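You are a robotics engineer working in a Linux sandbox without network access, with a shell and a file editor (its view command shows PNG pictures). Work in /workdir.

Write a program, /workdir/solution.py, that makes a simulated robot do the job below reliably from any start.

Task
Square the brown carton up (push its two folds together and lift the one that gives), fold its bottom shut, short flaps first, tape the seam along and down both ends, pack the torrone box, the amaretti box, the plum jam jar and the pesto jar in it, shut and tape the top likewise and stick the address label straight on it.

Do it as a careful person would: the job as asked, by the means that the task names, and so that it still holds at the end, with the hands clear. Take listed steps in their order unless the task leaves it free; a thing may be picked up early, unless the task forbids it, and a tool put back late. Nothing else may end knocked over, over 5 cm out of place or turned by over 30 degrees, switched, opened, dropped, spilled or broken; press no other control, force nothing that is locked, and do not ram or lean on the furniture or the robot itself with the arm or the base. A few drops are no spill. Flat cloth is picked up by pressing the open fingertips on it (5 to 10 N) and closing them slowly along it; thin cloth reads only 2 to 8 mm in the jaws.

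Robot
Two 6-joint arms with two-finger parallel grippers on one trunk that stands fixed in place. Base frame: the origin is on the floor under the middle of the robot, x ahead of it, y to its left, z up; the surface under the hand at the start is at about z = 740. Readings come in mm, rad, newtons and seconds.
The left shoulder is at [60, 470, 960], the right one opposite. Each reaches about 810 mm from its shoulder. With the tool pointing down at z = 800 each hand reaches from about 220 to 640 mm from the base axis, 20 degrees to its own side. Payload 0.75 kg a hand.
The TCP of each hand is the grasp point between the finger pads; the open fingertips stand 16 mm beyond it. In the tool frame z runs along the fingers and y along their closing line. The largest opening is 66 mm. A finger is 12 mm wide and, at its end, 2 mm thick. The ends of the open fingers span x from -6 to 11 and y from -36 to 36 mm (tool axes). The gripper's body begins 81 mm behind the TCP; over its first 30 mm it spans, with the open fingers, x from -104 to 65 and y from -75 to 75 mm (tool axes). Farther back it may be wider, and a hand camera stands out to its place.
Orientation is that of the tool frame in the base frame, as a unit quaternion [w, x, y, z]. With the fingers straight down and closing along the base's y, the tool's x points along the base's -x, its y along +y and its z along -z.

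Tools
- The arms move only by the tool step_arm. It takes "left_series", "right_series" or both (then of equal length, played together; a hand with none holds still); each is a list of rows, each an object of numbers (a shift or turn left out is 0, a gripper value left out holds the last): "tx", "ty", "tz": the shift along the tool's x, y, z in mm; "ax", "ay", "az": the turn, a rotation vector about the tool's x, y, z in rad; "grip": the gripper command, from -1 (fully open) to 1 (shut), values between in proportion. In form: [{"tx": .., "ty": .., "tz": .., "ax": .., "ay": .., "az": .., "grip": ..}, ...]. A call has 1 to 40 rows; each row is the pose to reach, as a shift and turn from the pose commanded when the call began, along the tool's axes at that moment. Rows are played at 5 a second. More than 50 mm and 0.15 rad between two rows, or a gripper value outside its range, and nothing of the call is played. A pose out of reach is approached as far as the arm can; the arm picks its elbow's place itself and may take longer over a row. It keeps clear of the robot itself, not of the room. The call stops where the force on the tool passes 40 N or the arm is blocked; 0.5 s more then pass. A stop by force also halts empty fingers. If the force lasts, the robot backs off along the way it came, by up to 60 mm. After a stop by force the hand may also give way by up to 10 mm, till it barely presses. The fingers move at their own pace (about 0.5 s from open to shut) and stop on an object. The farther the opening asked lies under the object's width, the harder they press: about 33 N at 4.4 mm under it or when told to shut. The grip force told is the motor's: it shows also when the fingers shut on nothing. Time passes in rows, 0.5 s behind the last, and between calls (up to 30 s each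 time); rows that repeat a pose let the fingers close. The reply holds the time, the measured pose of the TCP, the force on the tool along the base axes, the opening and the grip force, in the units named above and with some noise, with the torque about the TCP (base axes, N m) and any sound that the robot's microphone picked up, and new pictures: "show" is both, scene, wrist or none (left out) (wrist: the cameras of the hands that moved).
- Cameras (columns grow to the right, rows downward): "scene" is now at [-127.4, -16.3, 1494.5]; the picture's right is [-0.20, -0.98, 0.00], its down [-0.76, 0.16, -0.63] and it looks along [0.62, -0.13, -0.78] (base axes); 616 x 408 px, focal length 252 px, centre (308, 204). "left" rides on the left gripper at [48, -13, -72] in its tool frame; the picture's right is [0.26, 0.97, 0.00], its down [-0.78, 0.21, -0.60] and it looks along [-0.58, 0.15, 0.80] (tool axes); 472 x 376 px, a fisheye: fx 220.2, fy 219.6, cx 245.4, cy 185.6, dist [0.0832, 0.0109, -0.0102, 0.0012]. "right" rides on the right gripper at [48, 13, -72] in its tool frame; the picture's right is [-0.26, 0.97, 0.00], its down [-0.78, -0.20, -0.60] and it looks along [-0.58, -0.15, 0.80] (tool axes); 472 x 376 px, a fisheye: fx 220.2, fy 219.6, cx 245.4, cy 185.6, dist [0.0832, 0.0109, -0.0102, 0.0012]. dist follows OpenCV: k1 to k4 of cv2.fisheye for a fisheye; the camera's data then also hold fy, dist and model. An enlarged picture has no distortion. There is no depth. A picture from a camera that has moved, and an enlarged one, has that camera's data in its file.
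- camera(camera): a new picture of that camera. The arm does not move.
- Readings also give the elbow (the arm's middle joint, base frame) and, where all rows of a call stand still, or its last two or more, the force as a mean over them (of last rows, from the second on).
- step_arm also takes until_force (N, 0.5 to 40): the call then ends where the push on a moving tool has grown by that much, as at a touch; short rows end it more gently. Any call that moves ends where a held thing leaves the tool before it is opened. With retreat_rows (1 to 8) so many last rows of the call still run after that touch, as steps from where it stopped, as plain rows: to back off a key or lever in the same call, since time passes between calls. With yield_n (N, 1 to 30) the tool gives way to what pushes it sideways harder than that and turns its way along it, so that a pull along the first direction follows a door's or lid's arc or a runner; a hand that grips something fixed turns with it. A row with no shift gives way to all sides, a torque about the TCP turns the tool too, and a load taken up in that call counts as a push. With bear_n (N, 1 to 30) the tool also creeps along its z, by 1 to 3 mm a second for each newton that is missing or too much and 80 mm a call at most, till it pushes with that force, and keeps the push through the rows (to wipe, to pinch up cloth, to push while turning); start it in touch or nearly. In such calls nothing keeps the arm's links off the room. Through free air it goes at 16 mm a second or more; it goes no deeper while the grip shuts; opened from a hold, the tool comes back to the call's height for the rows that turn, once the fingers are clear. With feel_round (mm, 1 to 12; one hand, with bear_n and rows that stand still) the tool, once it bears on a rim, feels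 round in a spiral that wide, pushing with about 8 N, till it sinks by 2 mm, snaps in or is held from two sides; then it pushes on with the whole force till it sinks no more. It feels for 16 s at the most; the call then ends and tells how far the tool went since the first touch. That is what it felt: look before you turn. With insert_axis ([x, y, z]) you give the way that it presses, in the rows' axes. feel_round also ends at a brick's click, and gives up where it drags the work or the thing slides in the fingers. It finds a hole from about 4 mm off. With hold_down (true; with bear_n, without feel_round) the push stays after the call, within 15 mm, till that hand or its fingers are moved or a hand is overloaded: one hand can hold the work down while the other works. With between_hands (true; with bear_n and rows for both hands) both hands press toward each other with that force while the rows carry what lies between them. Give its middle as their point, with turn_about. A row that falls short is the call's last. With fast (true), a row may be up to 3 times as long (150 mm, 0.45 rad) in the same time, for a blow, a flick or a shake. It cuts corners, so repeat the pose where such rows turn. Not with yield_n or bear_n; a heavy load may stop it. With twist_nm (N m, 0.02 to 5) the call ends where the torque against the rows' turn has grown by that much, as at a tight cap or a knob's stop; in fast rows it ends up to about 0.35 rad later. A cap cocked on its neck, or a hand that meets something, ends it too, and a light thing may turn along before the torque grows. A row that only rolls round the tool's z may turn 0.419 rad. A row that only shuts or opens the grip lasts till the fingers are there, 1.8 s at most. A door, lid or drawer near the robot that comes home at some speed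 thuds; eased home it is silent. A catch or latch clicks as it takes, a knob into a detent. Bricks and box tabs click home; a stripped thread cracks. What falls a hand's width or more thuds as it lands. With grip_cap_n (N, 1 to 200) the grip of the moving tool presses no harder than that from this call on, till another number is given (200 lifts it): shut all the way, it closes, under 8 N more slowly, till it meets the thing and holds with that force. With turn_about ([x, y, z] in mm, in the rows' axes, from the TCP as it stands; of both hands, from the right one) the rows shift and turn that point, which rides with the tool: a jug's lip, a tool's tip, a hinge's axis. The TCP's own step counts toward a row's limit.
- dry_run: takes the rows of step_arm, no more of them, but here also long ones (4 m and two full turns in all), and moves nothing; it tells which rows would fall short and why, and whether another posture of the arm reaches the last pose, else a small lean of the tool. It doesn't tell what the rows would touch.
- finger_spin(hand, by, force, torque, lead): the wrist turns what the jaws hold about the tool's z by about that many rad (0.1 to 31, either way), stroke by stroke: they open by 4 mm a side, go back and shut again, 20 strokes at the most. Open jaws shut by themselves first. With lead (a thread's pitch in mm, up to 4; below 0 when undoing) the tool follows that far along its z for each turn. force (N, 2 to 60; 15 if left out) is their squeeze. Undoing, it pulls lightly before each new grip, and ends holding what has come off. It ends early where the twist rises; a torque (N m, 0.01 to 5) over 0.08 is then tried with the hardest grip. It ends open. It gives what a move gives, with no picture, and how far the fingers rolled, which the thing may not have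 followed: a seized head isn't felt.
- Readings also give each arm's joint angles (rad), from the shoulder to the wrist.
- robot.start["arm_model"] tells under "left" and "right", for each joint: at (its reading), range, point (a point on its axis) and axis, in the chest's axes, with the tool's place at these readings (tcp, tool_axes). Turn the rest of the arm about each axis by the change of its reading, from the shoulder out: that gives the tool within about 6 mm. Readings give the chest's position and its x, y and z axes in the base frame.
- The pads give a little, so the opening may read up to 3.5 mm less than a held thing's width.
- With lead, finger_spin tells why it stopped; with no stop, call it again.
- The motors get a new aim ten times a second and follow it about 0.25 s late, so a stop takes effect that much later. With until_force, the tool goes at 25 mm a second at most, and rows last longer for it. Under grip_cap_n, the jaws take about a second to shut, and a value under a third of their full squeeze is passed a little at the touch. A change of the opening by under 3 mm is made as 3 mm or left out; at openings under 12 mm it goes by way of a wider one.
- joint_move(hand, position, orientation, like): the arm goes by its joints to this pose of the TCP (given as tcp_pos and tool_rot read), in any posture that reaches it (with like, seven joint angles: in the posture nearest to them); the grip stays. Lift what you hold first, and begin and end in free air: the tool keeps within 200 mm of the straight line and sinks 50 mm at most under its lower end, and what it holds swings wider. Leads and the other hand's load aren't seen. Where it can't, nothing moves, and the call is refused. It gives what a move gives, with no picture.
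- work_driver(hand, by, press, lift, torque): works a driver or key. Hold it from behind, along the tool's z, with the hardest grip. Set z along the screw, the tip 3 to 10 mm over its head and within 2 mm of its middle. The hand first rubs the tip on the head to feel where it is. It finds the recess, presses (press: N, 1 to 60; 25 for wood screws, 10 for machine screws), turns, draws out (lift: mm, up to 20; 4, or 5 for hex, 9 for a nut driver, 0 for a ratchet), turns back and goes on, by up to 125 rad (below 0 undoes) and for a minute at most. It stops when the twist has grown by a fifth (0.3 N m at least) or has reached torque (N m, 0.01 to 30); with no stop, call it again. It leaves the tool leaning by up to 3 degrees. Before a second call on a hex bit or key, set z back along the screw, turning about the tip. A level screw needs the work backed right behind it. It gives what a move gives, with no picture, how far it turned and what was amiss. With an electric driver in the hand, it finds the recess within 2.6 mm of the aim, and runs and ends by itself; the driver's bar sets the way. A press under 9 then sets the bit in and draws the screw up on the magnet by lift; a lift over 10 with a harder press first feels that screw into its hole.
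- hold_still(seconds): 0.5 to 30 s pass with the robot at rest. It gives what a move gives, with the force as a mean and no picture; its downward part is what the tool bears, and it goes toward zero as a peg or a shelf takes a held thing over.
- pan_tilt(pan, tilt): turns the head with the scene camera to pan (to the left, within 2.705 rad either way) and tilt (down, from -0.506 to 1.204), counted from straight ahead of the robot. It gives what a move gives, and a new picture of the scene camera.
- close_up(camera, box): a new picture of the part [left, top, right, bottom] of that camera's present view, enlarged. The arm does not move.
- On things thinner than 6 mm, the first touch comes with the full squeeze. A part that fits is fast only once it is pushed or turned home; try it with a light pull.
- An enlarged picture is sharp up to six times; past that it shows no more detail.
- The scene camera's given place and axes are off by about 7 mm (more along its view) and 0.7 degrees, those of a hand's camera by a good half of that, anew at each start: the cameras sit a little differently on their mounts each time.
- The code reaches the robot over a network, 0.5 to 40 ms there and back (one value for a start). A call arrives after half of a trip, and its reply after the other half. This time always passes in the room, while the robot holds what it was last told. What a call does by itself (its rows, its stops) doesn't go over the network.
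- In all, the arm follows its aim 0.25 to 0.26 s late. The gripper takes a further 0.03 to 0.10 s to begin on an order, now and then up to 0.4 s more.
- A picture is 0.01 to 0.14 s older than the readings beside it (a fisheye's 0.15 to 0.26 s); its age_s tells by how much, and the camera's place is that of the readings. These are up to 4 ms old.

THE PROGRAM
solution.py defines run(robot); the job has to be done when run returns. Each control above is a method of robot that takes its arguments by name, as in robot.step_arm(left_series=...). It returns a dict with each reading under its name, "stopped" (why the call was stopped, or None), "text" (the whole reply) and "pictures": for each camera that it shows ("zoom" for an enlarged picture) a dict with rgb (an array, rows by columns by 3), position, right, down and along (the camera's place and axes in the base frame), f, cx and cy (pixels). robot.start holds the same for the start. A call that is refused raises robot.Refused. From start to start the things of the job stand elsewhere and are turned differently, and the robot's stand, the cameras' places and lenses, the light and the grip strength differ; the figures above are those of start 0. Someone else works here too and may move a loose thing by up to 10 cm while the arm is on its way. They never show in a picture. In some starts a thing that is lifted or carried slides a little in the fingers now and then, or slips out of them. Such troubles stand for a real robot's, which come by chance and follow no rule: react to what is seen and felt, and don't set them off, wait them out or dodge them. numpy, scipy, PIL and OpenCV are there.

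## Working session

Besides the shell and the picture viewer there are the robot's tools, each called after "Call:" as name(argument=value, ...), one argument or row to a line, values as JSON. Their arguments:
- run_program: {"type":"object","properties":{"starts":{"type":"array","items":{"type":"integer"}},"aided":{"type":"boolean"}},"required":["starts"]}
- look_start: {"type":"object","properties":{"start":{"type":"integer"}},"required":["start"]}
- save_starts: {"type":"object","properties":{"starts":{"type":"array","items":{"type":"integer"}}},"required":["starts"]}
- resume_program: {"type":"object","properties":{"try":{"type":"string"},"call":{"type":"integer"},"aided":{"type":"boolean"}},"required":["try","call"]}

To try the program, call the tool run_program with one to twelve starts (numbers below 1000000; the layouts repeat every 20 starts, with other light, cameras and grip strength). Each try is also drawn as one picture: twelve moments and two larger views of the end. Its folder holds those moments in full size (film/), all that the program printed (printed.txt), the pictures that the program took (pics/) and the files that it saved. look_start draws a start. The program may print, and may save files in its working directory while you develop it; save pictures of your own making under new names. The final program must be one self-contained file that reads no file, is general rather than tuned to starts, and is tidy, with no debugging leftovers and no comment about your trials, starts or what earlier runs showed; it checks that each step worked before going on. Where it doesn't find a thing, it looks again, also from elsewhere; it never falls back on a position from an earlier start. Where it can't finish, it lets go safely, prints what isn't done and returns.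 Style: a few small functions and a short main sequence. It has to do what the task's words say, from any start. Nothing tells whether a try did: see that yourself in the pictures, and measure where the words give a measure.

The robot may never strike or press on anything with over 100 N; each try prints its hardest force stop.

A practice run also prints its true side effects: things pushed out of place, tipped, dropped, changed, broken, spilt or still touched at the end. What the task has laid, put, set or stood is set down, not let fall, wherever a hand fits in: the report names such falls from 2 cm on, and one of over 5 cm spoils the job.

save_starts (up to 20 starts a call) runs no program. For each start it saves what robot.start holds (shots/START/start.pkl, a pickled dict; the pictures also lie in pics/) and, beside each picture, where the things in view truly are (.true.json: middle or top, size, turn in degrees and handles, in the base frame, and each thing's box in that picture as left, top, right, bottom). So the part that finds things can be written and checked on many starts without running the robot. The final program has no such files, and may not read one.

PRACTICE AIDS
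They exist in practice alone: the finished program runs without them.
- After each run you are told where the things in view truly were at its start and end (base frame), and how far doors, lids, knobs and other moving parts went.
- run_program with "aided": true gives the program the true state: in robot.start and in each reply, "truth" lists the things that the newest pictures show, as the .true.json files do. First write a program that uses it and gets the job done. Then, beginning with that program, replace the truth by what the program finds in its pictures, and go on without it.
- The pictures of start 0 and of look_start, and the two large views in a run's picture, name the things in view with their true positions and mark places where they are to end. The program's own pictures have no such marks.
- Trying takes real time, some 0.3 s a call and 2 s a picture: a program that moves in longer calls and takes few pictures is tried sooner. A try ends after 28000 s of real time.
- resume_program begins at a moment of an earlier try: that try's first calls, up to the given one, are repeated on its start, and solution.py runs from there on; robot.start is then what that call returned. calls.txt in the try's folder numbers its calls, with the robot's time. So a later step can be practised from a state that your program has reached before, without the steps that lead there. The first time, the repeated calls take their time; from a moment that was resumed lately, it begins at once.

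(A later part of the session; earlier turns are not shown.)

View /workdir/v/a.png

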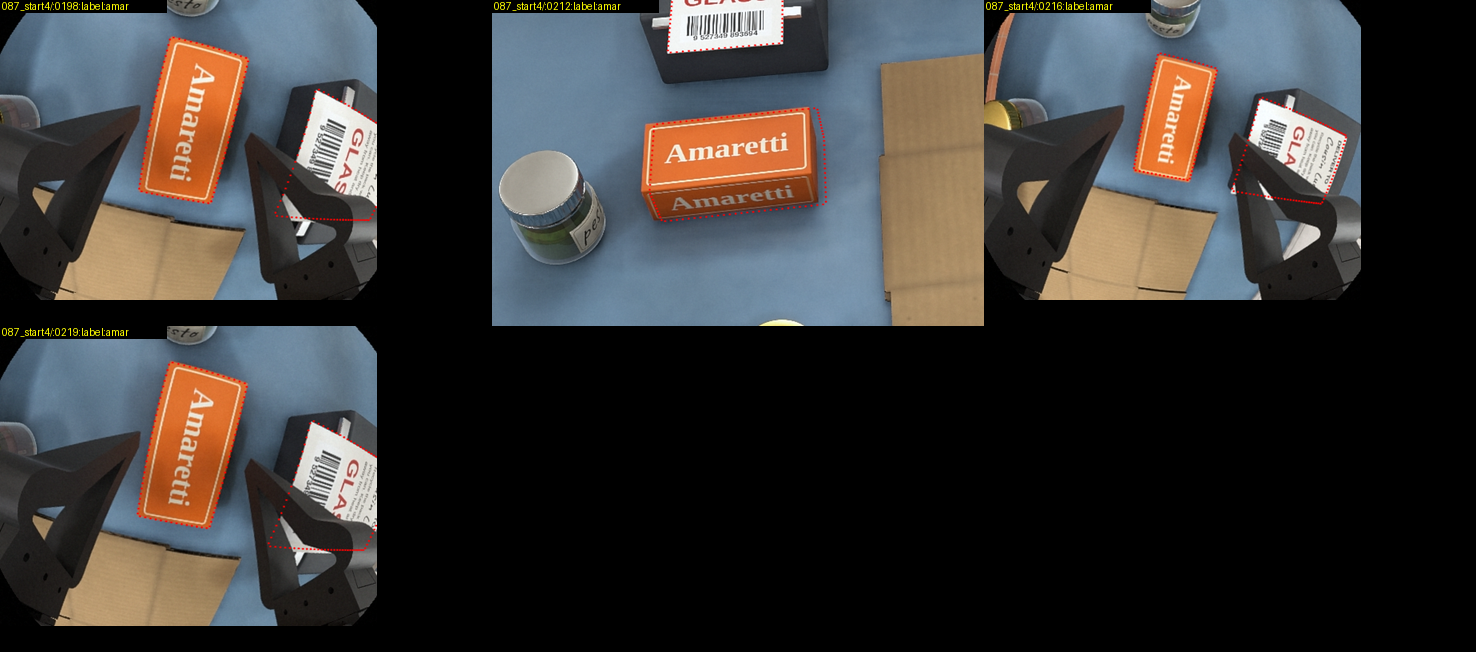

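```bash
cd /workdir && wc -l src/*.py && cat src/p1.py src/p2.py
```

```text
  145 src/p1.py
  185 src/p2.py
  229 src/p3.py
  264 src/p4.py
  255 src/p5.py
  103 src/p6.py
  287 src/p7.py
  220 src/p8.py
  312 src/p9.py
 2000 total
"""Makes up a carton, packs it, tapes it shut and labels it.

Lengths are in mm and angles in degrees, except joint angles (rad). Poses are 4 x 4 matrices; the pose of a hand
is that of the point between its fingertips.
"""
import re
from collections import namedtuple
from contextlib import suppress
from functools import cache, cached_property, partial
from itertools import islice, pairwise, product

import cv2
import numpy as np
from numpy.linalg import inv, norm
from scipy.spatial.transform import Rotation

TABLE = 740.0


class Trouble(Exception):
    """A step did not come out as it should."""


def check(ok, what):
    if not ok:
        raise Trouble(what)


# ------------------------------------------------------------------------------------------------------ geometry

Part = namedtuple('Part', 'pose half sides')


def vec(*values):
    return np.array(values, float)


def unit(v):
    return v / norm(v, axis=-1, keepdims=True)


def at(x=0.0, y=0.0, z=0.0):
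    return vec([1, 0, 0, x], [0, 1, 0, y], [0, 0, 1, z], [0, 0, 0, 1])


def turned(x=0.0, y=0.0, z=0.0):
    """The turn by this rotation vector."""
    pose = np.eye(4)
    pose[:3, :3] = cv2.Rodrigues(np.radians(vec(x, y, z)))[0]
    return pose


def rx(angle):
    return turned(x=angle)


def ry(angle):
    return turned(y=angle)


def rz(angle):
    return turned(z=angle)


def axes(x, y, z, origin=(0, 0, 0)):
    pose = at(*origin)
    pose[:3, :3] = Rotation.from_matrix(np.c_[x, y, z]).as_matrix()
    return pose


def spot(x, y, yaw=0.0):
    """A pose on the table."""
    return at(x, y, TABLE) @ rz(yaw)


def yaw_of(pose):
    return np.degrees(np.arctan2(pose[1, 0], pose[0, 0]))


def apply(pose, points):
    return np.asarray(points, float) @ pose[:3, :3].T + pose[:3, 3]


def difference(a, b):
    """Shift and turn from pose a to pose b, along the base axes."""
    return b[:3, 3] - a[:3, 3], np.degrees(cv2.Rodrigues(b[:3, :3] @ a[:3, :3].T)[0].ravel())


def distance(a, b):
    return norm(a[:3, 3] - b[:3, 3])


def blend(a, b, share):
    shift, turn = difference(a, b)
    pose = turned(*turn * share) @ a
    pose[:3, 3] = a[:3, 3] + shift * share
    return pose


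def subdivide(paths, step, angle):
    """Cuts paths of equally many poses into common steps of at most this length and angle."""
    steps = [[] for _ in paths]
    for legs in zip(*map(pairwise, paths)):
        count = 1 + int(max(max(norm(s) / step, norm(t) / angle) for s, t in (difference(*leg) for leg in legs)))
        for poses, leg in zip(steps, legs):
            poses += [blend(*leg, (i + 1) / count) for i in range(count)]
    return steps


def wrapped(angle, period=360.0):
    return (angle + period / 2) % period - period / 2


def block(pose, x, y, z, sides=4):
    """A box over these ranges of the pose's axes; with many sides, a cylinder along z."""
    ranges = vec(x, y, z)
    return Part(pose @ at(*ranges.mean(1)), np.ptp(ranges, axis=1) / 2, sides)


def disc(pose, radius, z):
    return block(pose, (-radius, radius), (-radius, radius), z, 24)


def grid(*values):
    return vec(*product(*values))


def span(low, high, step):
    return np.linspace(low, high, 1 + int(np.ceil(abs(high - low) / step)))


def gaps(points, parts):
    """Distance of each point from the nearest part, below zero inside it."""
    nearest = np.full(len(points), np.inf)
    for pose, half, sides in parts:
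        local = np.abs((points - pose[:3, 3]) @ pose[:3, :3])
        beyond = local - half if sides == 4 else np.c_[norm(local[:, :2], axis=1), local[:, 2]] - half[1:]
        nearest = np.minimum(nearest, norm(np.maximum(beyond, 0), axis=1) + np.minimum(beyond.max(1), 0))
    return nearest


def corners(parts):
    return np.concatenate([apply(pose, grid(*[(-1, 1)] * 3) * half) for pose, half, _ in parts])


# ---------------------------------------------------------------------------------------------------------- arms

JOINTS = [0, 1, 3, 4, 5, 6]
TIP = at(3, 0, 16)
DOWN = ry(180)
SIDEWAYS = rz(90) @ DOWN
SAG = vec(0, -1.88, -2, -13, -10, 0) / 1000
FRICTION = vec(4.3, 4.2, 2, 3, 3, 7.3) / 1000
LOAD_FRICTION = vec(0, 0.85, 1.3, 0, 0, 0) / 1000
TABLE_TOP = block(at(), (150, 900), (-1100, 700), (600, TABLE))
TRUNK = block(at(), (-300, 172), (-800, 800), (600, 838))
Plan = namedtuple('Plan', 'tcps aim command heading')


@cache
def hand_points(width):
    """Points on the outside of the hand at this opening, from the fingertips."""
    fingers = [(x, side * (width / 2 + y), -back) for back in span(0, 86, 9) for side in (-1, 1)
               for x in (-5 - min(0.35 * back, 25), 5 + min(0.004 * back ** 2, 20))
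               for y in (0.096 * back, 2 + min(0.42 * back, 25))]
    rail = grid((-21, 15), span(-76, 76, 19), (-116, -88))
    cameras = np.r_[grid((37, 57), (-23, 23), (-106, -86)), grid((-115, -89, -63), (-22, 0, 22), (-159, -135, -111))]
    return np.r_[fingers, rail, cameras, grid((-33, 27), (-28, 28), span(-236, -116, 24))]


def rows_from(origin, poses):
    moves = (difference(at(), inv(origin) @ pose) for pose in poses)
    return [dict(zip(('tx', 'ty', 'tz', 'ax', 'ay', 'az'), np.r_[shift, np.radians(turn)].tolist()))
            for shift, turn in moves]


class Arm:
    """Kinematics of one arm, with its calibration and with the give of its soft joints."""

    def __init__(self, name, start):
        model, chest = start['arm_model'][name], vec(*start['chest position'])
        self.name, self.side = name, 1 if name == 'left' else -1
        self.zero, self.range = vec(*model['at'])[JOINTS], vec(*model['range'])[JOINTS]
        self.points, self.axes = vec(*model['point'])[JOINTS] + chest, unit(vec(*model['axis'])[JOINTS])
        self.tip = axes(*model['tool_axes'], chest + model['tcp']) @ TIP
        self.errors = np.zeros(17)
        self.held, self.way, self.load, self.mass = None, [], np.zeros((0, 3)), 0.0
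        self.read(start)
        self.command = self.q + self.lead(self.q, 0)
        self.note_free()

    def read(self, reply):
        self.q = vec(*reply[self.name + '_joint angles'])[JOINTS]
        self.width = reply[self.name + '_gripper_width']

    @property
    def holds(self):
        return self.held is not None and self.width > self.held.thickness - 6

    def chain(self, q):
        """Pose of the hand by the plain model, and a point and the direction of each joint's axis."""
        pose, points, directions = np.eye(4), [], []
        for point, axis, angle in zip(self.points, self.axes, q - self.zero):
            points.append(pose[:3, :3] @ point + pose[:3, 3])
            directions.append(pose[:3, :3] @ axis)
            joint = np.eye(4)
            joint[:3, :3] = cv2.Rodrigues(axis * angle)[0]
            joint[:3, 3] = point - joint[:3, :3] @ point
            pose = pose @ joint
        return pose @ self.tip, vec(*points), vec(*directions)

    def mount(self, errors):
        return at(*self.points[0] + errors[6:9]) @ turned(*errors[9:11]) @ at(*-self.points[0])

    def true_pose(self, q, errors):
        """errors: six joint offsets, shift and tilt of the arm's mount, shift and turn of its camera."""
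        return self.mount(errors) @ self.chain(q + np.radians(errors[:6]))[0]

    def camera_fix(self, q, errors):
        """What takes the told place of the hand's camera to its true place."""
        lens = at(45, 0, -88)
        return self.true_pose(q, errors) @ lens @ at(*errors[11:14]) @ turned(*errors[14:]) @ inv(
            self.chain(q)[0] @ lens)

    @property
    def pose(self):
        return self.true_pose(self.q, self.errors)

    def joints_for(self, pose, q):
        """Joint angles near q that give this pose, whatever their limits; None where it is out of reach."""
        goal, offsets = inv(self.mount(self.errors)) @ pose, np.radians(self.errors[:6])
        q = q + offsets
        for _ in range(40):
            now, points, directions = self.chain(q)
            shift, turn = difference(now, goal)
            miss = np.r_[shift, 200 * np.radians(turn)]
            if norm(miss) < 0.05:
                break
            slopes = np.c_[np.cross(directions, now[:3, 3] - points), 200 * directions]
            step = np.linalg.solve(slopes @ slopes.T + 25 * np.eye(6), slopes @ miss)
            q = q + step * min(1, 0.4 / np.abs(step).max())
        return q - offsets if norm(miss) < 1.5 else None

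    def slack(self, q):
        return np.minimum(q - self.range[:, 0], self.range[:, 1] - q).min(-1)

    def follow(self, poses, q):
        """Joint angles along the poses from q on; None where the arm cannot follow."""
        track = []
        for pose in poses:
            q = self.joints_for(pose, q)
            if q is None or self.slack(q) < 0.02:
                return None
            track.append(q)
        return vec(*track)

    def postures(self, pose):
        """The joint angles that give this pose: with the wrist bent one way or the other."""
        x, y, z = apply(pose, (0, 0, -216)) - self.points[1]
        for roll, bend in product((0, 1.5, -1.5), (1.2, -1.2)) if norm((x, y, z)) < 610 else ():
            q = self.joints_for(pose, vec(np.arctan2(y, x) * self.axes[0, 2], 0.2, 1.7, roll, bend, 0))
            if q is not None and self.slack(q * (1, 1, 1, 0, 0, 0)) > 0.02:
                flipped = q * (1, 1, 1, 1, -1, 1) + (0, 0, 0, np.pi, 0, np.pi)
                return [q for q in wrapped(vec(q, flipped), 2 * np.pi) if self.slack(q) > 0.02]
        return []

    def track(self, path):
        """Joint angles along the path, in the posture that follows it most easily; None where none does."""
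        def effort(track):
            strain = 30 * max(0, 0.25 - self.slack(track).min()) + 20 * max(0, 0.3 - np.abs(track[:, 4]).min())
            return strain + np.abs(track[0] - self.q).sum() / 2

        poses = subdivide([[path[0], *path]], 40, 12)[0]
        tracks = [self.follow(poses, q) for q in self.postures(path[0])]
        return min((track for track in tracks if track is not None), key=effort, default=None)

    def lead(self, q, heading):
        """How far the command must lead the joints against gravity, and against friction when heading either way."""
        pose, points, directions = self.chain(q)
        torque = np.zeros(6)
        for centre, count, mass in ((points[2], 2, 1.2), (points[4], 4, 1.0), (apply(pose, (-18, 0, -126)), 6, 0.8),
                                    (apply(pose, self.load.sum(0) / max(len(self.load), 1)), 6, self.mass)):
            torque[:count] -= mass * 9.81e-3 * np.cross(directions[:count], centre - points[:count])[:, 2]
        return SAG * torque + heading * (FRICTION + LOAD_FRICTION * np.abs(torque))

    def plan(self, poses):
        """The commands for the TCP that lead the hand through the poses, from its present command on."""
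        q = self.q if self.aim is None else self.joints_for(self.aim, self.q)
        track = None if q is None else self.follow(poses, q)
        check(track is not None, f'the {self.name} arm cannot follow its path')
        heading, commands = self.heading, [self.command]
        for before, after in pairwise([q, *track]):
            heading = np.clip(heading + (after - before) / 0.002, -1, 1)
            commands.append(after + self.lead(after, heading))
        return Plan([self.tcp(command) for command in commands], poses[-1], commands[-1], heading)

    def beyond(self, pose):
        """The pose, shifted by as much as the hand lags sideways behind its aim, as far as the arm reaches."""
        lag = np.zeros(2) if self.aim is None else np.clip((self.aim - self.pose)[:2, 3], -30, 30)
        aims = (at(*share * lag) @ pose for share in (1, 0.5))
        return next((aim for aim in aims if self.follow([aim], self.q) is not None), pose)

    def tcp(self, q):
        return self.chain(q)[0] @ inv(TIP)

    def note_free(self):
        """The hand touches nothing, so its command lies within the joints' friction of where it is."""
        low, high = self.lead(self.q, -1), self.lead(self.q, 1)
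        lead = np.clip(self.command - self.q, low, high)
        self.command, self.heading, self.aim = self.q + lead, (2 * lead - low - high) / (high - low), None

    def body(self, q):
        """Points on the arm, and the thickness round each."""
        joints = self.chain(q)[1]
        links = np.r_[np.linspace(joints[1], joints[2], 8)[4:], np.linspace(joints[2], joints[4], 8)]
        hand = apply(self.true_pose(q, self.errors), np.r_[hand_points(round(self.width)), self.load])
        return np.r_[links, hand], np.r_[np.full(len(links), 34), np.zeros(len(hand))]

    def parts(self):
        """The arm as it stands, in boxes."""
        _, joints, (_, across, *_) = self.chain(self.q)
        pose, w = self.pose, self.width / 2
        links = [block(axes(across, np.cross(unit(b - a), across), unit(b - a), a), (-32, 32), (-32, 32),
                       (-25, norm(b - a) + 25)) for a, b in (joints[[1, 2]], joints[[2, 4]])]
        fingers = [block(pose, x, side * vec(w, w + y), z) for side in (-1, 1) for x, y, z in (
            ((-13, 8), 12, (-22, 0)), ((-22, 15), 22, (-48, -22)), ((-30, 25), 28, (-88, -48)))]
        return [*links, *fingers, block(pose, (-21, 15), (-76, 76), (-116, -88)),
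                block(pose, (-115, 27), (-24, 24), (-160, -111)), block(pose, (-35, 30), (-35, 35), (-240, -116))]
```

```bash
cd /workdir && cat src/p4.py src/p5.py
```

```text
# -------------------------------------------------------------------------------------------------------- things

LENGTH, WIDTH, CARD, FLAP = 230.0, 160.0, 3.5, 81.5
LONG_WALL, SHORT_WALL = 55.6, 52.0
NEAR, RIGHT, FAR, LEFT = range(4)
HUB, HANDLE = at(-104.5, 59.5), at(-182, 33.5, -6)
LABEL_HEIGHT = 75.0


class Thing:
    """Something on the table. Its state x begins with its place and its yaw.

    solid gives the room that it takes up, visible the parts to look for, screens those that may hide them.
    """
    spread = vec(30, 30, 15)
    stray, enough = 30, 0.4
    x, loose, dropped, fallen = None, (), False, False

    def first_guess(self):
        return np.zeros(3)

    def pose_of(self, x):
        return spot(*x[:3])

    @property
    def pose(self):
        return self.pose_of(self.x)

    def put(self, pose):
        self.x = np.r_[pose[:2, 3], yaw_of(pose), self.x[3:]]

    @property
    def rough_style(self):
        return self.style

    def trials(self, x, turns):
        return [[turn] for turn in turns]

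    def visible(self, x):
        return self.solid(x)

    def screens(self, x):
        return []

    def likely(self, picture, places):
        return np.full(len(places), True)

    def merit(self, x, picture):
        return 0


class Box(Thing):
    style, spread = Style(off_table, is_table), vec(1, 1, 2)
    stray, enough = 65, 0.45
    turns = span(-90, 80, 10)
    region = (205, 700), (-220, 560)
    squeeze, opening, mass = 10, 66, 0.1
    grasp_height, grasp_turns = 17, (0, 180)

    def __init__(self, name, colour, size):
        self.name, self.colour, self.size = name, colour, vec(*size)

    def solid(self, x):
        length, width, height = self.size
        return [block(spot(*x[:3]), (-length / 2, length / 2), (-width / 2, width / 2), (0, height))]

    @property
    def rough_style(self):
        return Style(self.colour)

    @property
    def thickness(self):
        return self.size[1]

    def grasps(self, for_work):
        return [at(z=self.grasp_height) @ rz(turn) @ ry(lean) @ DOWN
                for lean in ([0] if for_work else [0, 25, -25]) for turn in self.grasp_turns]

    def top_colours(self, picture, places, height):
        points = np.c_[places, np.full(len(places), TABLE + height)]
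        return picture.colours(points[:, None] + grid((-12, 0, 12), (-12, 0, 12), [0]))

    def likely(self, picture, places):
        return self.colour(self.top_colours(picture, places, self.size[2])).mean(1) > 0.3


class Jar(Box):
    """x goes on with its tilt: 0 standing, 90 fallen over with its lid toward its yaw."""
    rough_style = Style(is_jar)
    squeeze, mass = 15, 0.15
    grasp_height, grasp_turns = 20, span(0, 330, 30)

    def __init__(self, name, tint):
        super().__init__(name, is_metal, (54, 54, 60))
        self.tint = tint

    def first_guess(self):
        return np.zeros(4)

    @property
    def spread(self):
        return vec(2, 2, 4 if self.fallen else 1e-3, 1e-3)

    @property
    def fallen(self):
        return self.x is not None and self.x[3] > 45

    def pose_of(self, x):
        return spot(*x[:3]) @ (at(z=26) @ ry(90) @ at(z=-30) if x[3] > 45 else at())

    def trials(self, x, turns):
        if self.dropped:
            return [(0, 0), *grid(span(0, 345, 15), [90])]
        return grid(turns, [90]) if self.fallen else [(0, 0)]

    def solid(self, x):
        return [disc(self.pose_of(x), 27, (0, 60))]

    def visible(self, x):
        return [disc(self.pose_of(x), 23.5, (4, 60))]

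    def grasps(self, for_work):
        if self.fallen and not for_work:
            return [at(z=22) @ ry(-lean) @ rz(turn) @ DOWN @ at(z=3) for lean in (45, 55, 35, 90) for turn in (0, 180)]
        return super().grasps(for_work)

    def likely(self, picture, places):
        if self.dropped or self.fallen:
            return is_jar(self.top_colours(picture, places, 30)).mean(1) > 0.3
        return super().likely(picture, places)

    def merit(self, x, picture):
        """Tells which way the jar lies: by its tint, the filling is greener or less green than the lid."""
        points = apply(self.pose_of(x), grid(span(-20, 20, 5), span(-20, 20, 5), span(5, 60, 5)))
        filling, lid = (first_hit(picture.eye, points, [disc(self.pose_of(x), 22, z)]) for z in ((4, 33), (47, 60)))
        green = np.nan_to_num(greenness(picture.colours(points[None])[0]))
        filling, lid = (green[part].sum() / (part.sum() + 10) for part in (filling < lid, lid < filling))
        return 2 * self.tint * (filling - lid) - 0.2 * (x[3] > 45)


class Label(Thing):
    """The label on its feeder; its x axis runs along it, away from the end that stands over the feeder's edge."""
    name, style = 'label', Style(is_white)
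    turns = span(-50, 50, 10)
    region = (400, 720), (-100, 350)

    def solid(self, x):
        return [block(spot(*x[:3]), (-33, 87), (-62, 62), (0, LABEL_HEIGHT))] + self.visible(x)

    def visible(self, x):
        return [block(spot(*x[:3]), (-57, 57), (-38, 38), (LABEL_HEIGHT, LABEL_HEIGHT + 0.2))]


class Leaflet(Thing):
    """The sheet that leans at the back of the table; its place is the middle of its foot."""
    name, style = 'leaflet', Style(is_lid, is_table, 10)
    turns = span(-15, 15, 5)
    region = (480, 840), (-480, 120)
    enough = 0.15

    def solid(self, x):
        return [block(spot(*x[:3]) @ ry(27), (0, 100), (-210, 210), (0, 297))]

    def visible(self, x):
        return [block(spot(*x[:3]) @ ry(27), (0, 2), (-210, 210), (0, 120))]


class Gun(Thing):
    """Its place is that of its hub. Its own frame lies in the roller, x from the handle to the roller, z to the hub."""
    name, style = 'tape gun', Style(is_red, None, 5, 20)
    turns = span(-50, 70, 6)
    region = (320, 700), (-820, -200)
    squeeze, opening, thickness, mass = 200, 45, 22, 0.3

    def frame(self, x):
        return spot(*x[:3]) @ at(z=29) @ inv(HUB)

    def grasps(self, for_work):
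        return [at(z=29) @ inv(HUB) @ HANDLE @ turn for turn in ([rx(180)] if for_work else [DOWN, rx(180)])]

    def solid(self, x):
        return self.dull_parts(self.frame(x)) + self.red_parts(self.frame(x))

    def visible(self, x):
        return self.red_parts(self.frame(x))

    def screens(self, x):
        return self.dull_parts(self.frame(x))

    @staticmethod
    def red_parts(frame):
        return [disc(frame @ HUB, 37, (24, 24.5)), block(frame, (-295, -166), (23, 44), (-18, 18))]

    @staticmethod
    def dull_parts(frame):
        return [disc(frame @ HUB, 54.5, (-25, 23.5)), disc(frame, 12, (-25, 25)),
                block(frame, (-170, 0), (-5, 45), (-29, -25))]


class Carton(Thing):
    """x goes on with the angle of its walls and those of its four upper flaps, counted inward from straight up.

    Lying, its place is the middle of the wall underneath; standing, it is its own middle, with y along the seam.
    loose names the flaps that have been bent since they were last seen.
    """
    name = 'carton'
    turns = span(-48, 48, 6)
    region = (260, 560), (-380, 80)
    enough = 0.45
    stance = 'flat'

    def first_guess(self):
        return vec(0, 0, 0, 2, 0, 0, 0, 0)

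    @property
    def style(self):
        return Style(is_card, is_table, 8, 4) if self.stance in ('flat', 'lying') else Style(is_lit_card, None, 8, 4)

    @property
    def spread(self):
        walls, flaps = {'flat': (1e-3, 1e-3), 'lying': (5, 1e-3)}.get(self.stance, (0.7, 3))
        return vec(30, 30, 15, walls, *[flaps] * 4)

    def trials(self, x, turns):
        return grid(turns, span(6, 86, 10) if self.stance == 'lying' else [x[3]],
                    *([x[4 + wall], *[-60, 0, 50] * (wall in self.loose)] for wall in range(4)))

    def with_flaps_read(self, x, picture, hidden_by):
        """x with each loose flap at the angle at which its free edges show best."""
        def score(wall, angle):
            others = self.solid(np.r_[x[:4 + wall], angle, x[5 + wall:]])
            edges = outline([others.pop(3 * wall + 1)], picture.eye, 6, hidden_by + others)
            edges = Edges(*(values[edges.local[:, 2] > 8 - FLAP / 2] for values in edges))
            strengths = colour_steps(picture, edges, 3, Style(is_lit_card, anything))[1] if len(edges.points) else []
            return np.minimum(strengths, 20).sum() / (len(strengths) + 10) + 2 * (abs(angle - x[4 + wall]) < 6)

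        x = x.copy()
        for wall in self.loose:
            x[4 + wall] = max(span(-80, 92 if wall in (NEAR, FAR) else 120, 4), key=partial(score, wall))
        return x

    def middle(self, x):
        if self.stance in ('flat', 'lying'):
            return spot(*x[:3]) @ at(z=CARD) @ rx(-x[3]) @ at(y=-WIDTH / 2) @ rx(x[3]) @ ry(-90)
        return spot(*x[:3]) @ at(z=LONG_WALL + (FLAP if self.stance == 'inverted' else CARD / 2))

    def walls(self, x):
        """For each wall its half length and height, and its frame: x along it, y inward, z up."""
        side = apply(rz(x[3]), (0, -WIDTH / 2, 0))
        corners = [vec(0, end * LENGTH / 2, 0) + way * side for end, way in ((1, -1), (-1, -1), (-1, 1), (1, 1))]
        return [(norm(b - a) / 2, height, self.middle(x) @ at(*(a + b) / 2) @ rz(np.degrees(
            np.arctan2(*(b - a)[1::-1]))) @ at(y=-CARD / 2))
            for (a, b), height in zip(pairwise(corners + corners[:1]), [LONG_WALL, SHORT_WALL] * 2)]

    def solid(self, x):
        parts, card = [], (-CARD / 2, CARD / 2)
        for (length, height, frame), angle in zip(self.walls(x), x[4:]):
            below = 90 if self.stance == 'upright' else 0
            parts += [block(frame, (-length - 1.5, length + 1.5), card, (-height, height))]
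            parts += [block(hinge, (1.5 - length, length - 1.5), card, (0, FLAP)) for hinge in (
                frame @ at(z=height) @ rx(-angle), frame @ ry(180) @ at(z=height) @ rx(-below))]
        return parts


# ------------------------------------------------------------------------------------------------------ the robot

REST = vec(0, -0.1, 1.75, 0, 1.45, 0)
HEAD = -0.1, 0.9


class Rig:
    """The robot with what it knows: moves its arms and finds things."""

    def __init__(self, robot):
        self.robot = robot
        self.arms = self.left, self.right = Arm('left', robot.start), Arm('right', robot.start)
        self.head_errors, self.head_view, self.balance = np.zeros(6), None, {}
        self.edges = 0, -np.inf, np.inf
        self.carton, self.gun, self.label, self.leaflet = Carton(), Gun(), Label(), Leaflet()
        self.goods = [Box('torrone box', is_blue, (130, 45, 30)), Box('amaretti box', is_orange, (110, 55, 36)),
                      Jar('plum jam jar', tint=-1), Jar('pesto jar', tint=1)]

    def call(self, control, **arguments):
        reply = getattr(self.robot, control)(**arguments)
        for arm in self.arms:
            arm.read(reply)
        return reply

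    def wait(self, seconds):
        self.call('hold_still', seconds=seconds)

    def grip(self, arms, width, force=200):
        rows = [{'grip': 1 - width / 33}]
        self.call('step_arm', grip_cap_n=force, **{arm.name + '_series': rows for arm in arms})

    def play(self, paths, speed=180, turn=35, touch=False):
        """Moves the hands together in straight lines through their poses; with touch they may end up pressing."""
        steps = subdivide([[arm.pose if arm.aim is None else arm.aim, *path] for arm, path in paths.items()],
                          speed / 5, turn / 5)
        plans = [arm.plan(poses) for arm, poses in zip(paths, steps)]
        tcps = [plan.tcps[:1] + rows for plan, rows in zip(plans, subdivide([plan.tcps for plan in plans], 48, 8))]
        for first in range(0, len(tcps[0]) - 1, 40):
            stopped = self.call('step_arm', **{arm.name + '_series': rows_from(poses[first], poses[first + 1:first + 41])
                                               for arm, poses in zip(paths, tcps)})['stopped']
            if stopped:
                self.recover(stopped, paths)
                done = (first + int(re.search(r'\d+', stopped)[0])) * len(steps[0]) // len(tcps[0])
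                return self.play({arm: poses[done:] for arm, poses in zip(paths, steps)}, speed, turn, touch)
        for arm, plan in zip(paths, plans):
            arm.aim, arm.command, arm.heading = plan[1:]
            if not touch:
                arm.note_free()

    def recover(self, stopped, moving):
        """A stop resets both commands. Work can go on only if it took a mere touch for a hold that was lost."""
        pressing = {arm: [arm.aim] for arm in self.arms if arm not in moving and arm.aim is not None}
        for arm in self.arms:
            arm.command = arm.q + arm.lead(arm.q, 0)
            arm.note_free()
        check('held thing' in stopped and not any(arm.held for arm in self.arms if arm.name + ' hand' in stopped),
              f'a move was stopped ({stopped})')
        if pressing:
            self.play(pressing, speed=40, touch=True)

    def reach(self, paths, **pace):
        """As play, but goes on till the hands have really arrived."""
        for limit in (13, 9, 8):
            self.play(paths, **pace)
            misses = {arm: distance(arm.pose, path[-1]) for arm, path in paths.items()}
            check(max(misses.values()) < limit, 'a hand is held up')
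            paths = {arm: path[-1:] for arm, path in paths.items() if misses[arm] > 1.2}
            if not paths:
                return

    def push(self, paths, **pace):
        """Follows the poses against a load, aiming beyond each by as much as the soft arms have given way."""
        for poses in zip(*paths.values()):
            self.play({arm: [arm.beyond(pose)] for arm, pose in zip(paths, poses)}, touch=True, **pace)

    def things(self):
        return [thing for thing in (self.carton, self.gun, self.label, self.leaflet, *self.goods)
                if thing.x is not None and thing not in (self.left.held, self.right.held)]

    def solids(self, *spared):
        return [part for thing in self.things() if thing not in spared for part in thing.solid(thing.x)]

    def obstacles(self, *spared):
        return [TABLE_TOP, TRUNK, *self.solids(*spared)]

    def other(self, arm):
        return self.right if arm is self.left else self.left

    def clearance(self, arm, track, parts):
        bodies = [arm.body(q) for q in track]
        points, thickness = (np.concatenate(values) for values in zip(*bodies))
        return (gaps(points, parts) - thickness).min()

    def room(self, paths, *spared, also=()):
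        """How near the arms come to things or to their joints' limits along these paths; -inf beyond their reach."""
        least, parts = np.inf, [TRUNK, *self.solids(*spared), *also]
        for arm, path in paths.items():
            track = arm.track(path)
            if track is None:
                return -np.inf
            least = min(least, self.clearance(arm, track, parts), self.clearance(arm, track, [TABLE_TOP]) + 20,
                        150 * arm.slack(track).min() - 12)
        return least

    def both(self, path_of):
        return {arm: path_of(arm.side) for arm in self.arms}

    def route(self, arm, goal):
        """A way through free air for the joints: straight, else by postures drawn back from its two ends."""
        parts, start = self.obstacles() + self.other(arm).parts(), arm.q
        needed = min(25, self.clearance(arm, [start, goal], parts) - 3)

        def free(a, b):
            track = np.linspace(a, b, 2 + int(norm(b - a) / 0.08))
            return arm.slack(track[1:]).min() > 0 and self.clearance(arm, track, parts) >= needed

        def exits(q):
            shifts = grid((0, -0.35, 0.35), (-0.15, -0.3, -0.55), (0, -0.45), [0], [0], [0])
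            return [q] + [via for via in (*q + shifts, np.r_[REST[:3], q[3:]]) if free(q, via)]

        def length(way):
            return sum(norm((b - a) * (1, 1, 1, 0.4, 0.4, 0.2)) for a, b in pairwise([start, *way, goal]))

        if free(start, goal):
            return [goal]
        for way in sorted(product(exits(start), exits(goal)), key=length):
            if free(*way):
                return [*way, goal]
        raise Trouble(f'the {arm.name} arm has no free way')

    def swing(self, arm, goal, limit=1.3):
        """Turns the joints evenly to the goal, in pieces so short that the robot takes no way of its own."""
        count = int(np.ceil(np.abs((goal - arm.q) * (1, 1, 1, 1, 1, 0.5)).max() / limit - 0.02))
        for q in np.linspace(arm.q, goal, count + 1)[1:]:
            command = q + arm.lead(q, np.sign(q - arm.q))
            tcp = arm.tcp(command)
            try:
                stopped = self.call('joint_move', hand=arm.name, position=tcp[:3, 3].tolist(),
                                    orientation=np.roll(Rotation.from_matrix(tcp[:3, :3]).as_quat(), 1).tolist(),
                                    like=np.insert(command, 2, 0).tolist())['stopped']
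            except self.robot.Refused as refusal:
                check(limit > 0.4, f'the robot refused a move ({refusal})')
                return self.swing(arm, goal, limit / 2)
            arm.command = command
            arm.note_free()
            check(not stopped, f'a move was stopped ({stopped})')

    def travel_to(self, arm, goal):
        for q in self.route(arm, goal):
            self.swing(arm, q)

    def travel(self, paths):
        """Takes each hand to its first pose, in a posture from which it can follow the others."""
        for arm, path in paths.items():
            track = arm.track(path)
            check(track is not None, f'the {arm.name} arm cannot reach its work')
            self.travel_to(arm, track[0])

    def rest(self, *arms):
        for arm in arms or self.arms:
            self.travel_to(arm, REST)

    def picture(self, camera, data, fix):
        """The first picture of each camera sets its white balance, by the table."""
        if camera not in self.balance:
            colours = Picture(data, fix).from_above(span(280, 600, 8), span(-600, 350, 8))
            table = np.median(colours[(warmth(colours) < -0.12) & (colours[..., 2] > 70)], 0)
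            self.balance[camera] = TABLE_COLOUR / table * table.mean() / TABLE_COLOUR.mean()
        return Picture(data, fix, self.balance[camera])

    def head_fix(self, errors):
        told = self.head_view.told
        return told @ at(*errors[:3]) @ turned(*errors[3:]) @ inv(told)

    def turn_head(self, pan, tilt):
        self.head_view = self.picture('scene', self.call('pan_tilt', pan=pan, tilt=tilt)['pictures']['scene'], at())

    def overview(self):
        return self.picture('scene', self.robot.camera(camera='scene')['pictures']['scene'],
                            self.head_fix(self.head_errors))

    def zoom(self, points, margin):
        """An enlarged picture from the head that takes in these points with a margin round them."""
        view = Picture(self.head_view.data, self.head_fix(self.head_errors))
        pixels, frame = view.pixels(points), vec(*view.data['rgb'].shape[1::-1])
        margin = margin * view.data['f'] / norm(points.mean(0) - view.eye)
        half = frame * np.clip(((np.ptp(pixels, axis=0) / 2 + margin) / frame).max(), 1 / 12, 0.5)
        middle = np.clip((pixels.min(0) + pixels.max(0)) / 2, half, frame - half)
        box = np.r_[middle - half, middle + half].round().astype(int).tolist()
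        return self.picture('scene', self.robot.close_up(camera='scene', box=box)['pictures']['zoom'],
                            self.head_fix(self.head_errors))

    def hand_view(self, arm):
        self.wait(0.5)
        data = self.robot.camera(camera=arm.name)['pictures'][arm.name]
        return self.picture(arm.name, data, arm.camera_fix(arm.q, arm.errors))

    def measure(self, thing, x, picture):
        """Fits the thing from x on in a picture, and takes the result over if the picture bears it out."""
        hidden_by = [TRUNK, *self.left.parts(), *self.right.parts(), *thing.screens(x)]
        try:
            x, share = fit(thing.visible, x, thing.spread, [picture], thing.style, hidden_by)
            for _ in thing.loose:
                x = thing.with_flaps_read(x, picture, hidden_by)
                x, share = fit(thing.visible, x, thing.spread, [picture], thing.style, hidden_by)
        except Trouble:
            return False
        if share >= thing.enough:
            thing.x, thing.loose, thing.dropped = x, (), False
        return share >= thing.enough

    def search(self, thing, picture, x, region, turns):
        """The likeliest state of the thing in a region, leaving out where other things are."""
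        places = grid(*(span(*ends, thing.style.step * 1.25) for ends in region))
        free = gaps(np.c_[places, np.full(len(places), TABLE + 10)], self.solids(thing)) > 15
        places = places[free & (places[:, 1] > self.edges[1]) & (places[:, 1] < self.edges[2])]
        places = places[thing.likely(picture, places)] if len(places) else places
        if not len(places):
            return x
        return sweep(picture, thing.visible, thing.trials(x, turns), places, thing.rough_style, thing.merit)

    def look_near(self, thing, x, arm=None):
        """Looks for the thing close to x, from the head or from a hand."""
        picture = self.hand_view(arm) if arm else self.zoom(corners(thing.visible(x)), 50)
        x = self.search(thing, picture, x, x[:2, None] + (-thing.stray, thing.stray), x[2] + span(-12, 12, 4))
        return self.measure(thing, x, picture)

    def look_round(self, thing, arm=None):
        """Looks for the thing round where it last was, then wherever it may be."""
        picture, x = self.hand_view(arm) if arm else self.overview(), thing.first_guess() if thing.x is None else thing.x
        near = [] if thing.x is None else [(x[:2, None] + (-140, 140), x[2] + vec(*thing.turns))]
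        return any(self.look_near(thing, self.search(thing, picture, x, region, turns), arm)
                   for region, turns in [*near, (thing.region, thing.turns)])

    def look_elsewhere(self, thing):
        """Looks round with the head turned toward the thing, and then from a hand, if that is idle."""
        x, y = np.mean(thing.region, 1) if thing.x is None else thing.x[:2]
        arm = self.left if y > -100 else self.right
        self.turn_head(np.arctan2(y, 550), 1.0)
        found = self.look_round(thing)
        self.turn_head(*HEAD)
        if not found and norm(arm.q - REST) < 0.2:
            self.travel_to(arm, viewpoints(self, arm, vec(x, y, TABLE), 1)[0])
            found = self.look_round(thing, arm)
            self.rest(arm)
        return found

    def find(self, thing):
        """Finds the thing, and returns how far it is from where it was."""
        before = thing.x
        check(before is not None and not thing.dropped and self.look_near(thing, before) or self.look_round(thing)
              or self.look_elsewhere(thing), f'the {thing.name} is not to be seen')
        return np.inf if before is None else norm(thing.x[:2] - before[:2]) + abs(thing.x[2] - before[2])
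```

```bash
cd /workdir && cat src/p8.py
```

```text
# ------------------------------------------------------------------------------------------------ goods and tools

HOVER = at(z=75)


def surface_points(parts, step=22):
    return np.concatenate([apply(pose, grid(*(span(-size, size, step) for size in half))) for pose, half, _ in parts])


def work_points(rig):
    """Points that the carton and the hands will pass before the goods are packed."""
    flats = [blend(rig.carton.pose, rig.opening_place, share) for share in span(0, 1, 0.34)]
    room = [block(flat, (-140, 140), (-278, 118), (10, 10)) for flat in flats]
    room.append(block(rig.packing_place, (-155, 155), (-200, 190), (20, 20)))
    hands = []
    for side in (-1, 1):
        hands += [on_flat(flat, side) for flat in flats]
        hands += [at_fold(rig.opening_place, side, 135 if side > 0 else -300, 5)]
        hands += [clasp(axis, side, gap) for gap in (107, 150)
                  for axis in (rig.opening_place @ at(z=110), turning_goal(rig) @ ry(180))]
    return np.concatenate([surface_points(room), *(apply(hand, hand_points(60)) for hand in hands)])


def carrying(rig, thing, grasp, goal):
    """The way of the hand that takes the thing to the goal, as low as the other things allow."""
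    start = thing.pose
    own = apply(inv(start), surface_points(thing.solid(thing.x), 28))
    for height in (2, 12) if thing is rig.gun else (14, 50, 78, 95):
        way = [at(z=height) @ blend(start, goal, share) for share in span(0, 1, 0.1)]
        if gaps(np.concatenate([apply(pose, own) for pose in way]), rig.solids(thing)).min() > 8:
            break
    return [HOVER @ start @ grasp, start @ grasp, way[0] @ grasp, way[-1] @ grasp, at(z=-1.5) @ goal @ grasp,
            HOVER @ goal @ grasp]


def roomiest(rig, arm, paths, *spared):
    """The first path along which the arm has enough room, or else the one with the most; and that room."""
    best = -np.inf, None
    for path in paths:
        best = max(best, (rig.room({arm: path}, *spared), path), key=lambda option: option[0])
        if best[0] > 14:
            break
    return best


def take(rig, arm, thing, path):
    """Takes hold of the thing at the second pose of the path, looking again on the way down from the first."""
    before = thing.pose
    rig.grip([arm], thing.opening)
    rig.travel({arm: path})
    for height in (35, 0):
        check(thing.fallen or rig.look_near(thing, thing.x, arm) and near_enough(thing.pose, before, 15, 10),
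              f'the {thing.name} was moved')
        grasp = thing.pose @ inv(before) @ path[1]
        rig.reach({arm: [at(z=height) @ grasp]}, speed=70)
    rig.grip([arm], 0, thing.squeeze)
    check(abs(arm.width + 1 - thing.thickness) < 4.5, f'the {thing.name} is not in the fingers')
    arm.held, arm.way, arm.load = thing, [grasp], apply(inv(arm.pose), surface_points(thing.solid(thing.x), 40))
    return grasp


def release(rig, arm, width):
    arm.held, arm.load, arm.mass = None, np.zeros((0, 3)), 0.0
    rig.grip([arm], width)


def carry(rig, arm, thing, path):
    """Takes the thing up and sets it down again at the last pose but one."""
    grasp = take(rig, arm, thing, path)
    arm.mass = 0 if thing is rig.gun else thing.mass
    arm.way += [at(z=path[2][2, 3] - path[1][2, 3]) @ grasp, *path[3:-2]]
    rig.play({arm: arm.way[1:2]}, speed=90)
    rig.reach({arm: path[3:-2]}, speed=130)
    rig.reach({arm: [at(z=min(8, path[-3][2, 3] - path[-2][2, 3])) @ path[-2]]}, speed=90)
    rig.play({arm: [path[-2]]}, speed=25, touch=True)
    check(arm.holds, f'the {thing.name} slipped out')
    release(rig, arm, min(66, thing.thickness + 10))
    rig.play({arm: [path[-1]]}, speed=110)


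def put_back(rig, arm):
    """Takes what the hand holds back along its way, and sets it down where it was taken up."""
    nearest = np.argmin([distance(arm.pose, pose) for pose in arm.way])
    rig.play({arm: [*arm.way[nearest:0:-1], at(z=8) @ arm.way[0]]}, speed=110)
    rig.play({arm: [at(z=-1.5) @ arm.way[0]]}, speed=25, touch=True)
    release(rig, arm, 66)


def move_to(rig, arm, thing, goals):
    """Moves the thing into the first of these states that the hand can take it to."""
    for x in goals:
        paths = (carrying(rig, thing, grasp, thing.pose_of(x)) for grasp in thing.grasps(False))
        room, path = roomiest(rig, arm, paths, thing)
        if room > -5:
            carry(rig, arm, thing, path)
            thing.x = x
            check(rig.look_near(thing, x, arm), f'the {thing.name} is not where it was set down')
            return
    raise Trouble(f'the {thing.name} cannot be moved out of the way')


def grasping_room(rig, arm, thing, pose):
    return roomiest(rig, arm, ([HOVER @ pose @ grasp, pose @ grasp] for grasp in thing.grasps(False)), thing)[0]


def draw_out(rig, arm, thing):
    """Where there is no room for the fingers beside a thing, slides it clear with the fingertips on its top."""
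    def clear(goal):
        parts = thing.solid(np.r_[goal[:2, 3], thing.x[2:]])
        return gaps(surface_points(parts), rig.solids(thing)).min() > 6 and grasping_room(rig, arm, thing, goal) > 14

    def path(turn):
        tips = at(z=thing.size[2]) @ rz(turn) @ DOWN
        start, end = thing.pose @ tips, goal @ tips
        return [HOVER @ start, at(z=10) @ start, at(z=-6) @ start, at(z=-6) @ end, HOVER @ end]

    if grasping_room(rig, arm, thing, thing.pose) > 4:
        return
    goals = (thing.pose @ rz(turn) @ at(y=shift) @ rz(-turn) for shift in (35, 50, 70) for turn in (0, 180, 45, 135, -45, -135))
    goal = next(filter(clear, goals), None)
    check(goal is not None, f'there is no room for the fingers beside the {thing.name}')
    rig.grip([arm], 0.3 * thing.size[0])
    way = roomiest(rig, arm, map(path, (90, -90)), thing)[1]
    rig.travel({arm: way})
    rig.reach({arm: way[1:2]})
    rig.play({arm: way[2:4]}, speed=30, touch=True)
    rig.play({arm: way[4:]})
    thing.put(goal)
    check(rig.look_near(thing, thing.x, arm), f'the {thing.name} did not slide along')


def waits_well(rig, arm, thing, x, busy, margin):
    """Whether the thing would be on the table there, clear of the busy points and easy to take up."""
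    def easy():
        if thing is rig.gun:
            return rig.room({arm: gun_pickup(rig, x + (margin, 0, -margin / 3))}, thing) > margin
        flaps = [block(rig.packing_place, (-158, 158), (-120, 120), (105, 150)),
                 block(rig.packing_place, (-82, 82), (-193, 193), (105, 145))]
        hands = (thing.pose_of(x) @ grasp for grasp in thing.grasps(True))
        return any(rig.room({arm: [at(z=172) @ hand, hand]}, thing, also=flaps) > margin for hand in hands)

    parts, (near, right, left) = thing.solid(x), rig.edges
    points = corners(parts)
    return (points[:, 0].min() > near - 20 + margin and right + margin < points[:, 1].min()
            and points[:, 1].max() < left - 1.5 * margin and gaps(busy, parts).min() > margin
            and gaps(surface_points(parts), rig.solids(thing)).min() > 2 * margin and easy())


def stand_up(rig, jar, busy):
    """Stands a fallen jar up again; where the hand has no room for that, lays it down another way first."""
    places = sorted(grid(span(280, 560, 20), span(200, 440, 20)), key=lambda place: norm(place - jar.x[:2]))
    places = list(islice((place for place in places if waits_well(rig, rig.left, jar, np.r_[place, 0, 0], busy, 14)), 4))
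    goals = [np.r_[place, yaw, tilt] for tilt in (0, 90) for place in places for yaw in (90, 0, -90, 180)]
    for _ in range(2):
        if jar.fallen:
            move_to(rig, rig.left, jar, goals)
    check(not jar.fallen, f'the {jar.name} lies on its side')


def set_aside(rig, thing, busy):
    """Moves a thing to where it waits well, unless it does so already."""
    arm = rig.right if thing is rig.gun else rig.left
    rig.find(thing)
    if thing is not rig.gun and thing.fallen:
        stand_up(rig, thing, busy)
    if waits_well(rig, arm, thing, thing.x, busy, 6):
        return
    if thing is rig.gun:
        places = sorted(grid(span(430, 550, 30), span(-860, -520, 20), (0, 15)), key=lambda x: norm(x - thing.x))
    else:
        draw_out(rig, arm, thing)
        stances = ([0], [0]) if isinstance(thing, Jar) else ([0, 90],)
        places = sorted(grid(span(250, 580, 15), span(190, 460, 15), *stances), key=lambda x: -x[1] - 0.3 * x[0])
    move_to(rig, arm, thing, (x for x in places if waits_well(rig, arm, thing, x, busy, 14)))


def make_room(rig):
    for thing in (rig.gun, *sorted(rig.goods, key=lambda thing: (isinstance(thing, Jar), thing.x[0]))):
        insist(rig, set_aside, thing, work_points(rig))


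def pack(rig, thing, place):
    """Sets the thing down at a place in the carton; the fingers close along the seam."""
    arm, carton = rig.left, rig.carton

    def path(grasp, turn):
        hand = at(z=grasp[2, 3]) @ rz(turn) @ DOWN
        start, entry, goal = thing.pose @ grasp, carton.pose @ at(y=90, z=172) @ hand, carton.pose @ place @ hand
        above = carton.pose @ at(place[0, 3], max(place[1, 3], -15), 125) @ hand
        return [HOVER @ start, start, at(z=172) @ start, entry, above, at(z=-1.5) @ goal, above]

    def best_way():
        ways = (path(*choice) for choice in product(thing.grasps(True), (0, 180)))
        ways = (way for way in ways if all(rig.room({arm: part}, thing) > -8 for part in (way[1:3], way[4:6])))
        return roomiest(rig, arm, ways, thing, carton)

    rig.rest(arm)
    rig.find(carton)
    rig.find(thing)
    if thing.fallen or best_way()[0] < -8:
        set_aside(rig, thing, corners(carton.solid(carton.x)))
    room, way = best_way()
    check(room > -8, f'the hand cannot take the {thing.name} into the carton')
    carry(rig, arm, thing, way)
    thing.x = None
    rig.play({arm: [way[3], at(y=140) @ way[3]]})


def push_to_end(rig, arm, box):
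    """With the shut fingers of the hand on that side, pushes a packed box from its flap's edge to the end wall."""
    start, end = 28 - box.thickness / 2, LENGTH / 2 - box.thickness - 6
    rig.rest()
    rig.find(rig.carton)
    way = [rig.carton.pose @ at(y=y * arm.side, z=z) @ DOWN
           for y, z in ((150, 190), (start, 175), (start, 28), (end, 28), (end - 10, 28))]
    rig.grip([arm], 0)
    rig.travel({arm: way})
    rig.reach({arm: way[1:3]}, speed=120)
    rig.play({arm: way[3:]}, speed=40, touch=True)
    rig.play({arm: way[1::-1]})
```

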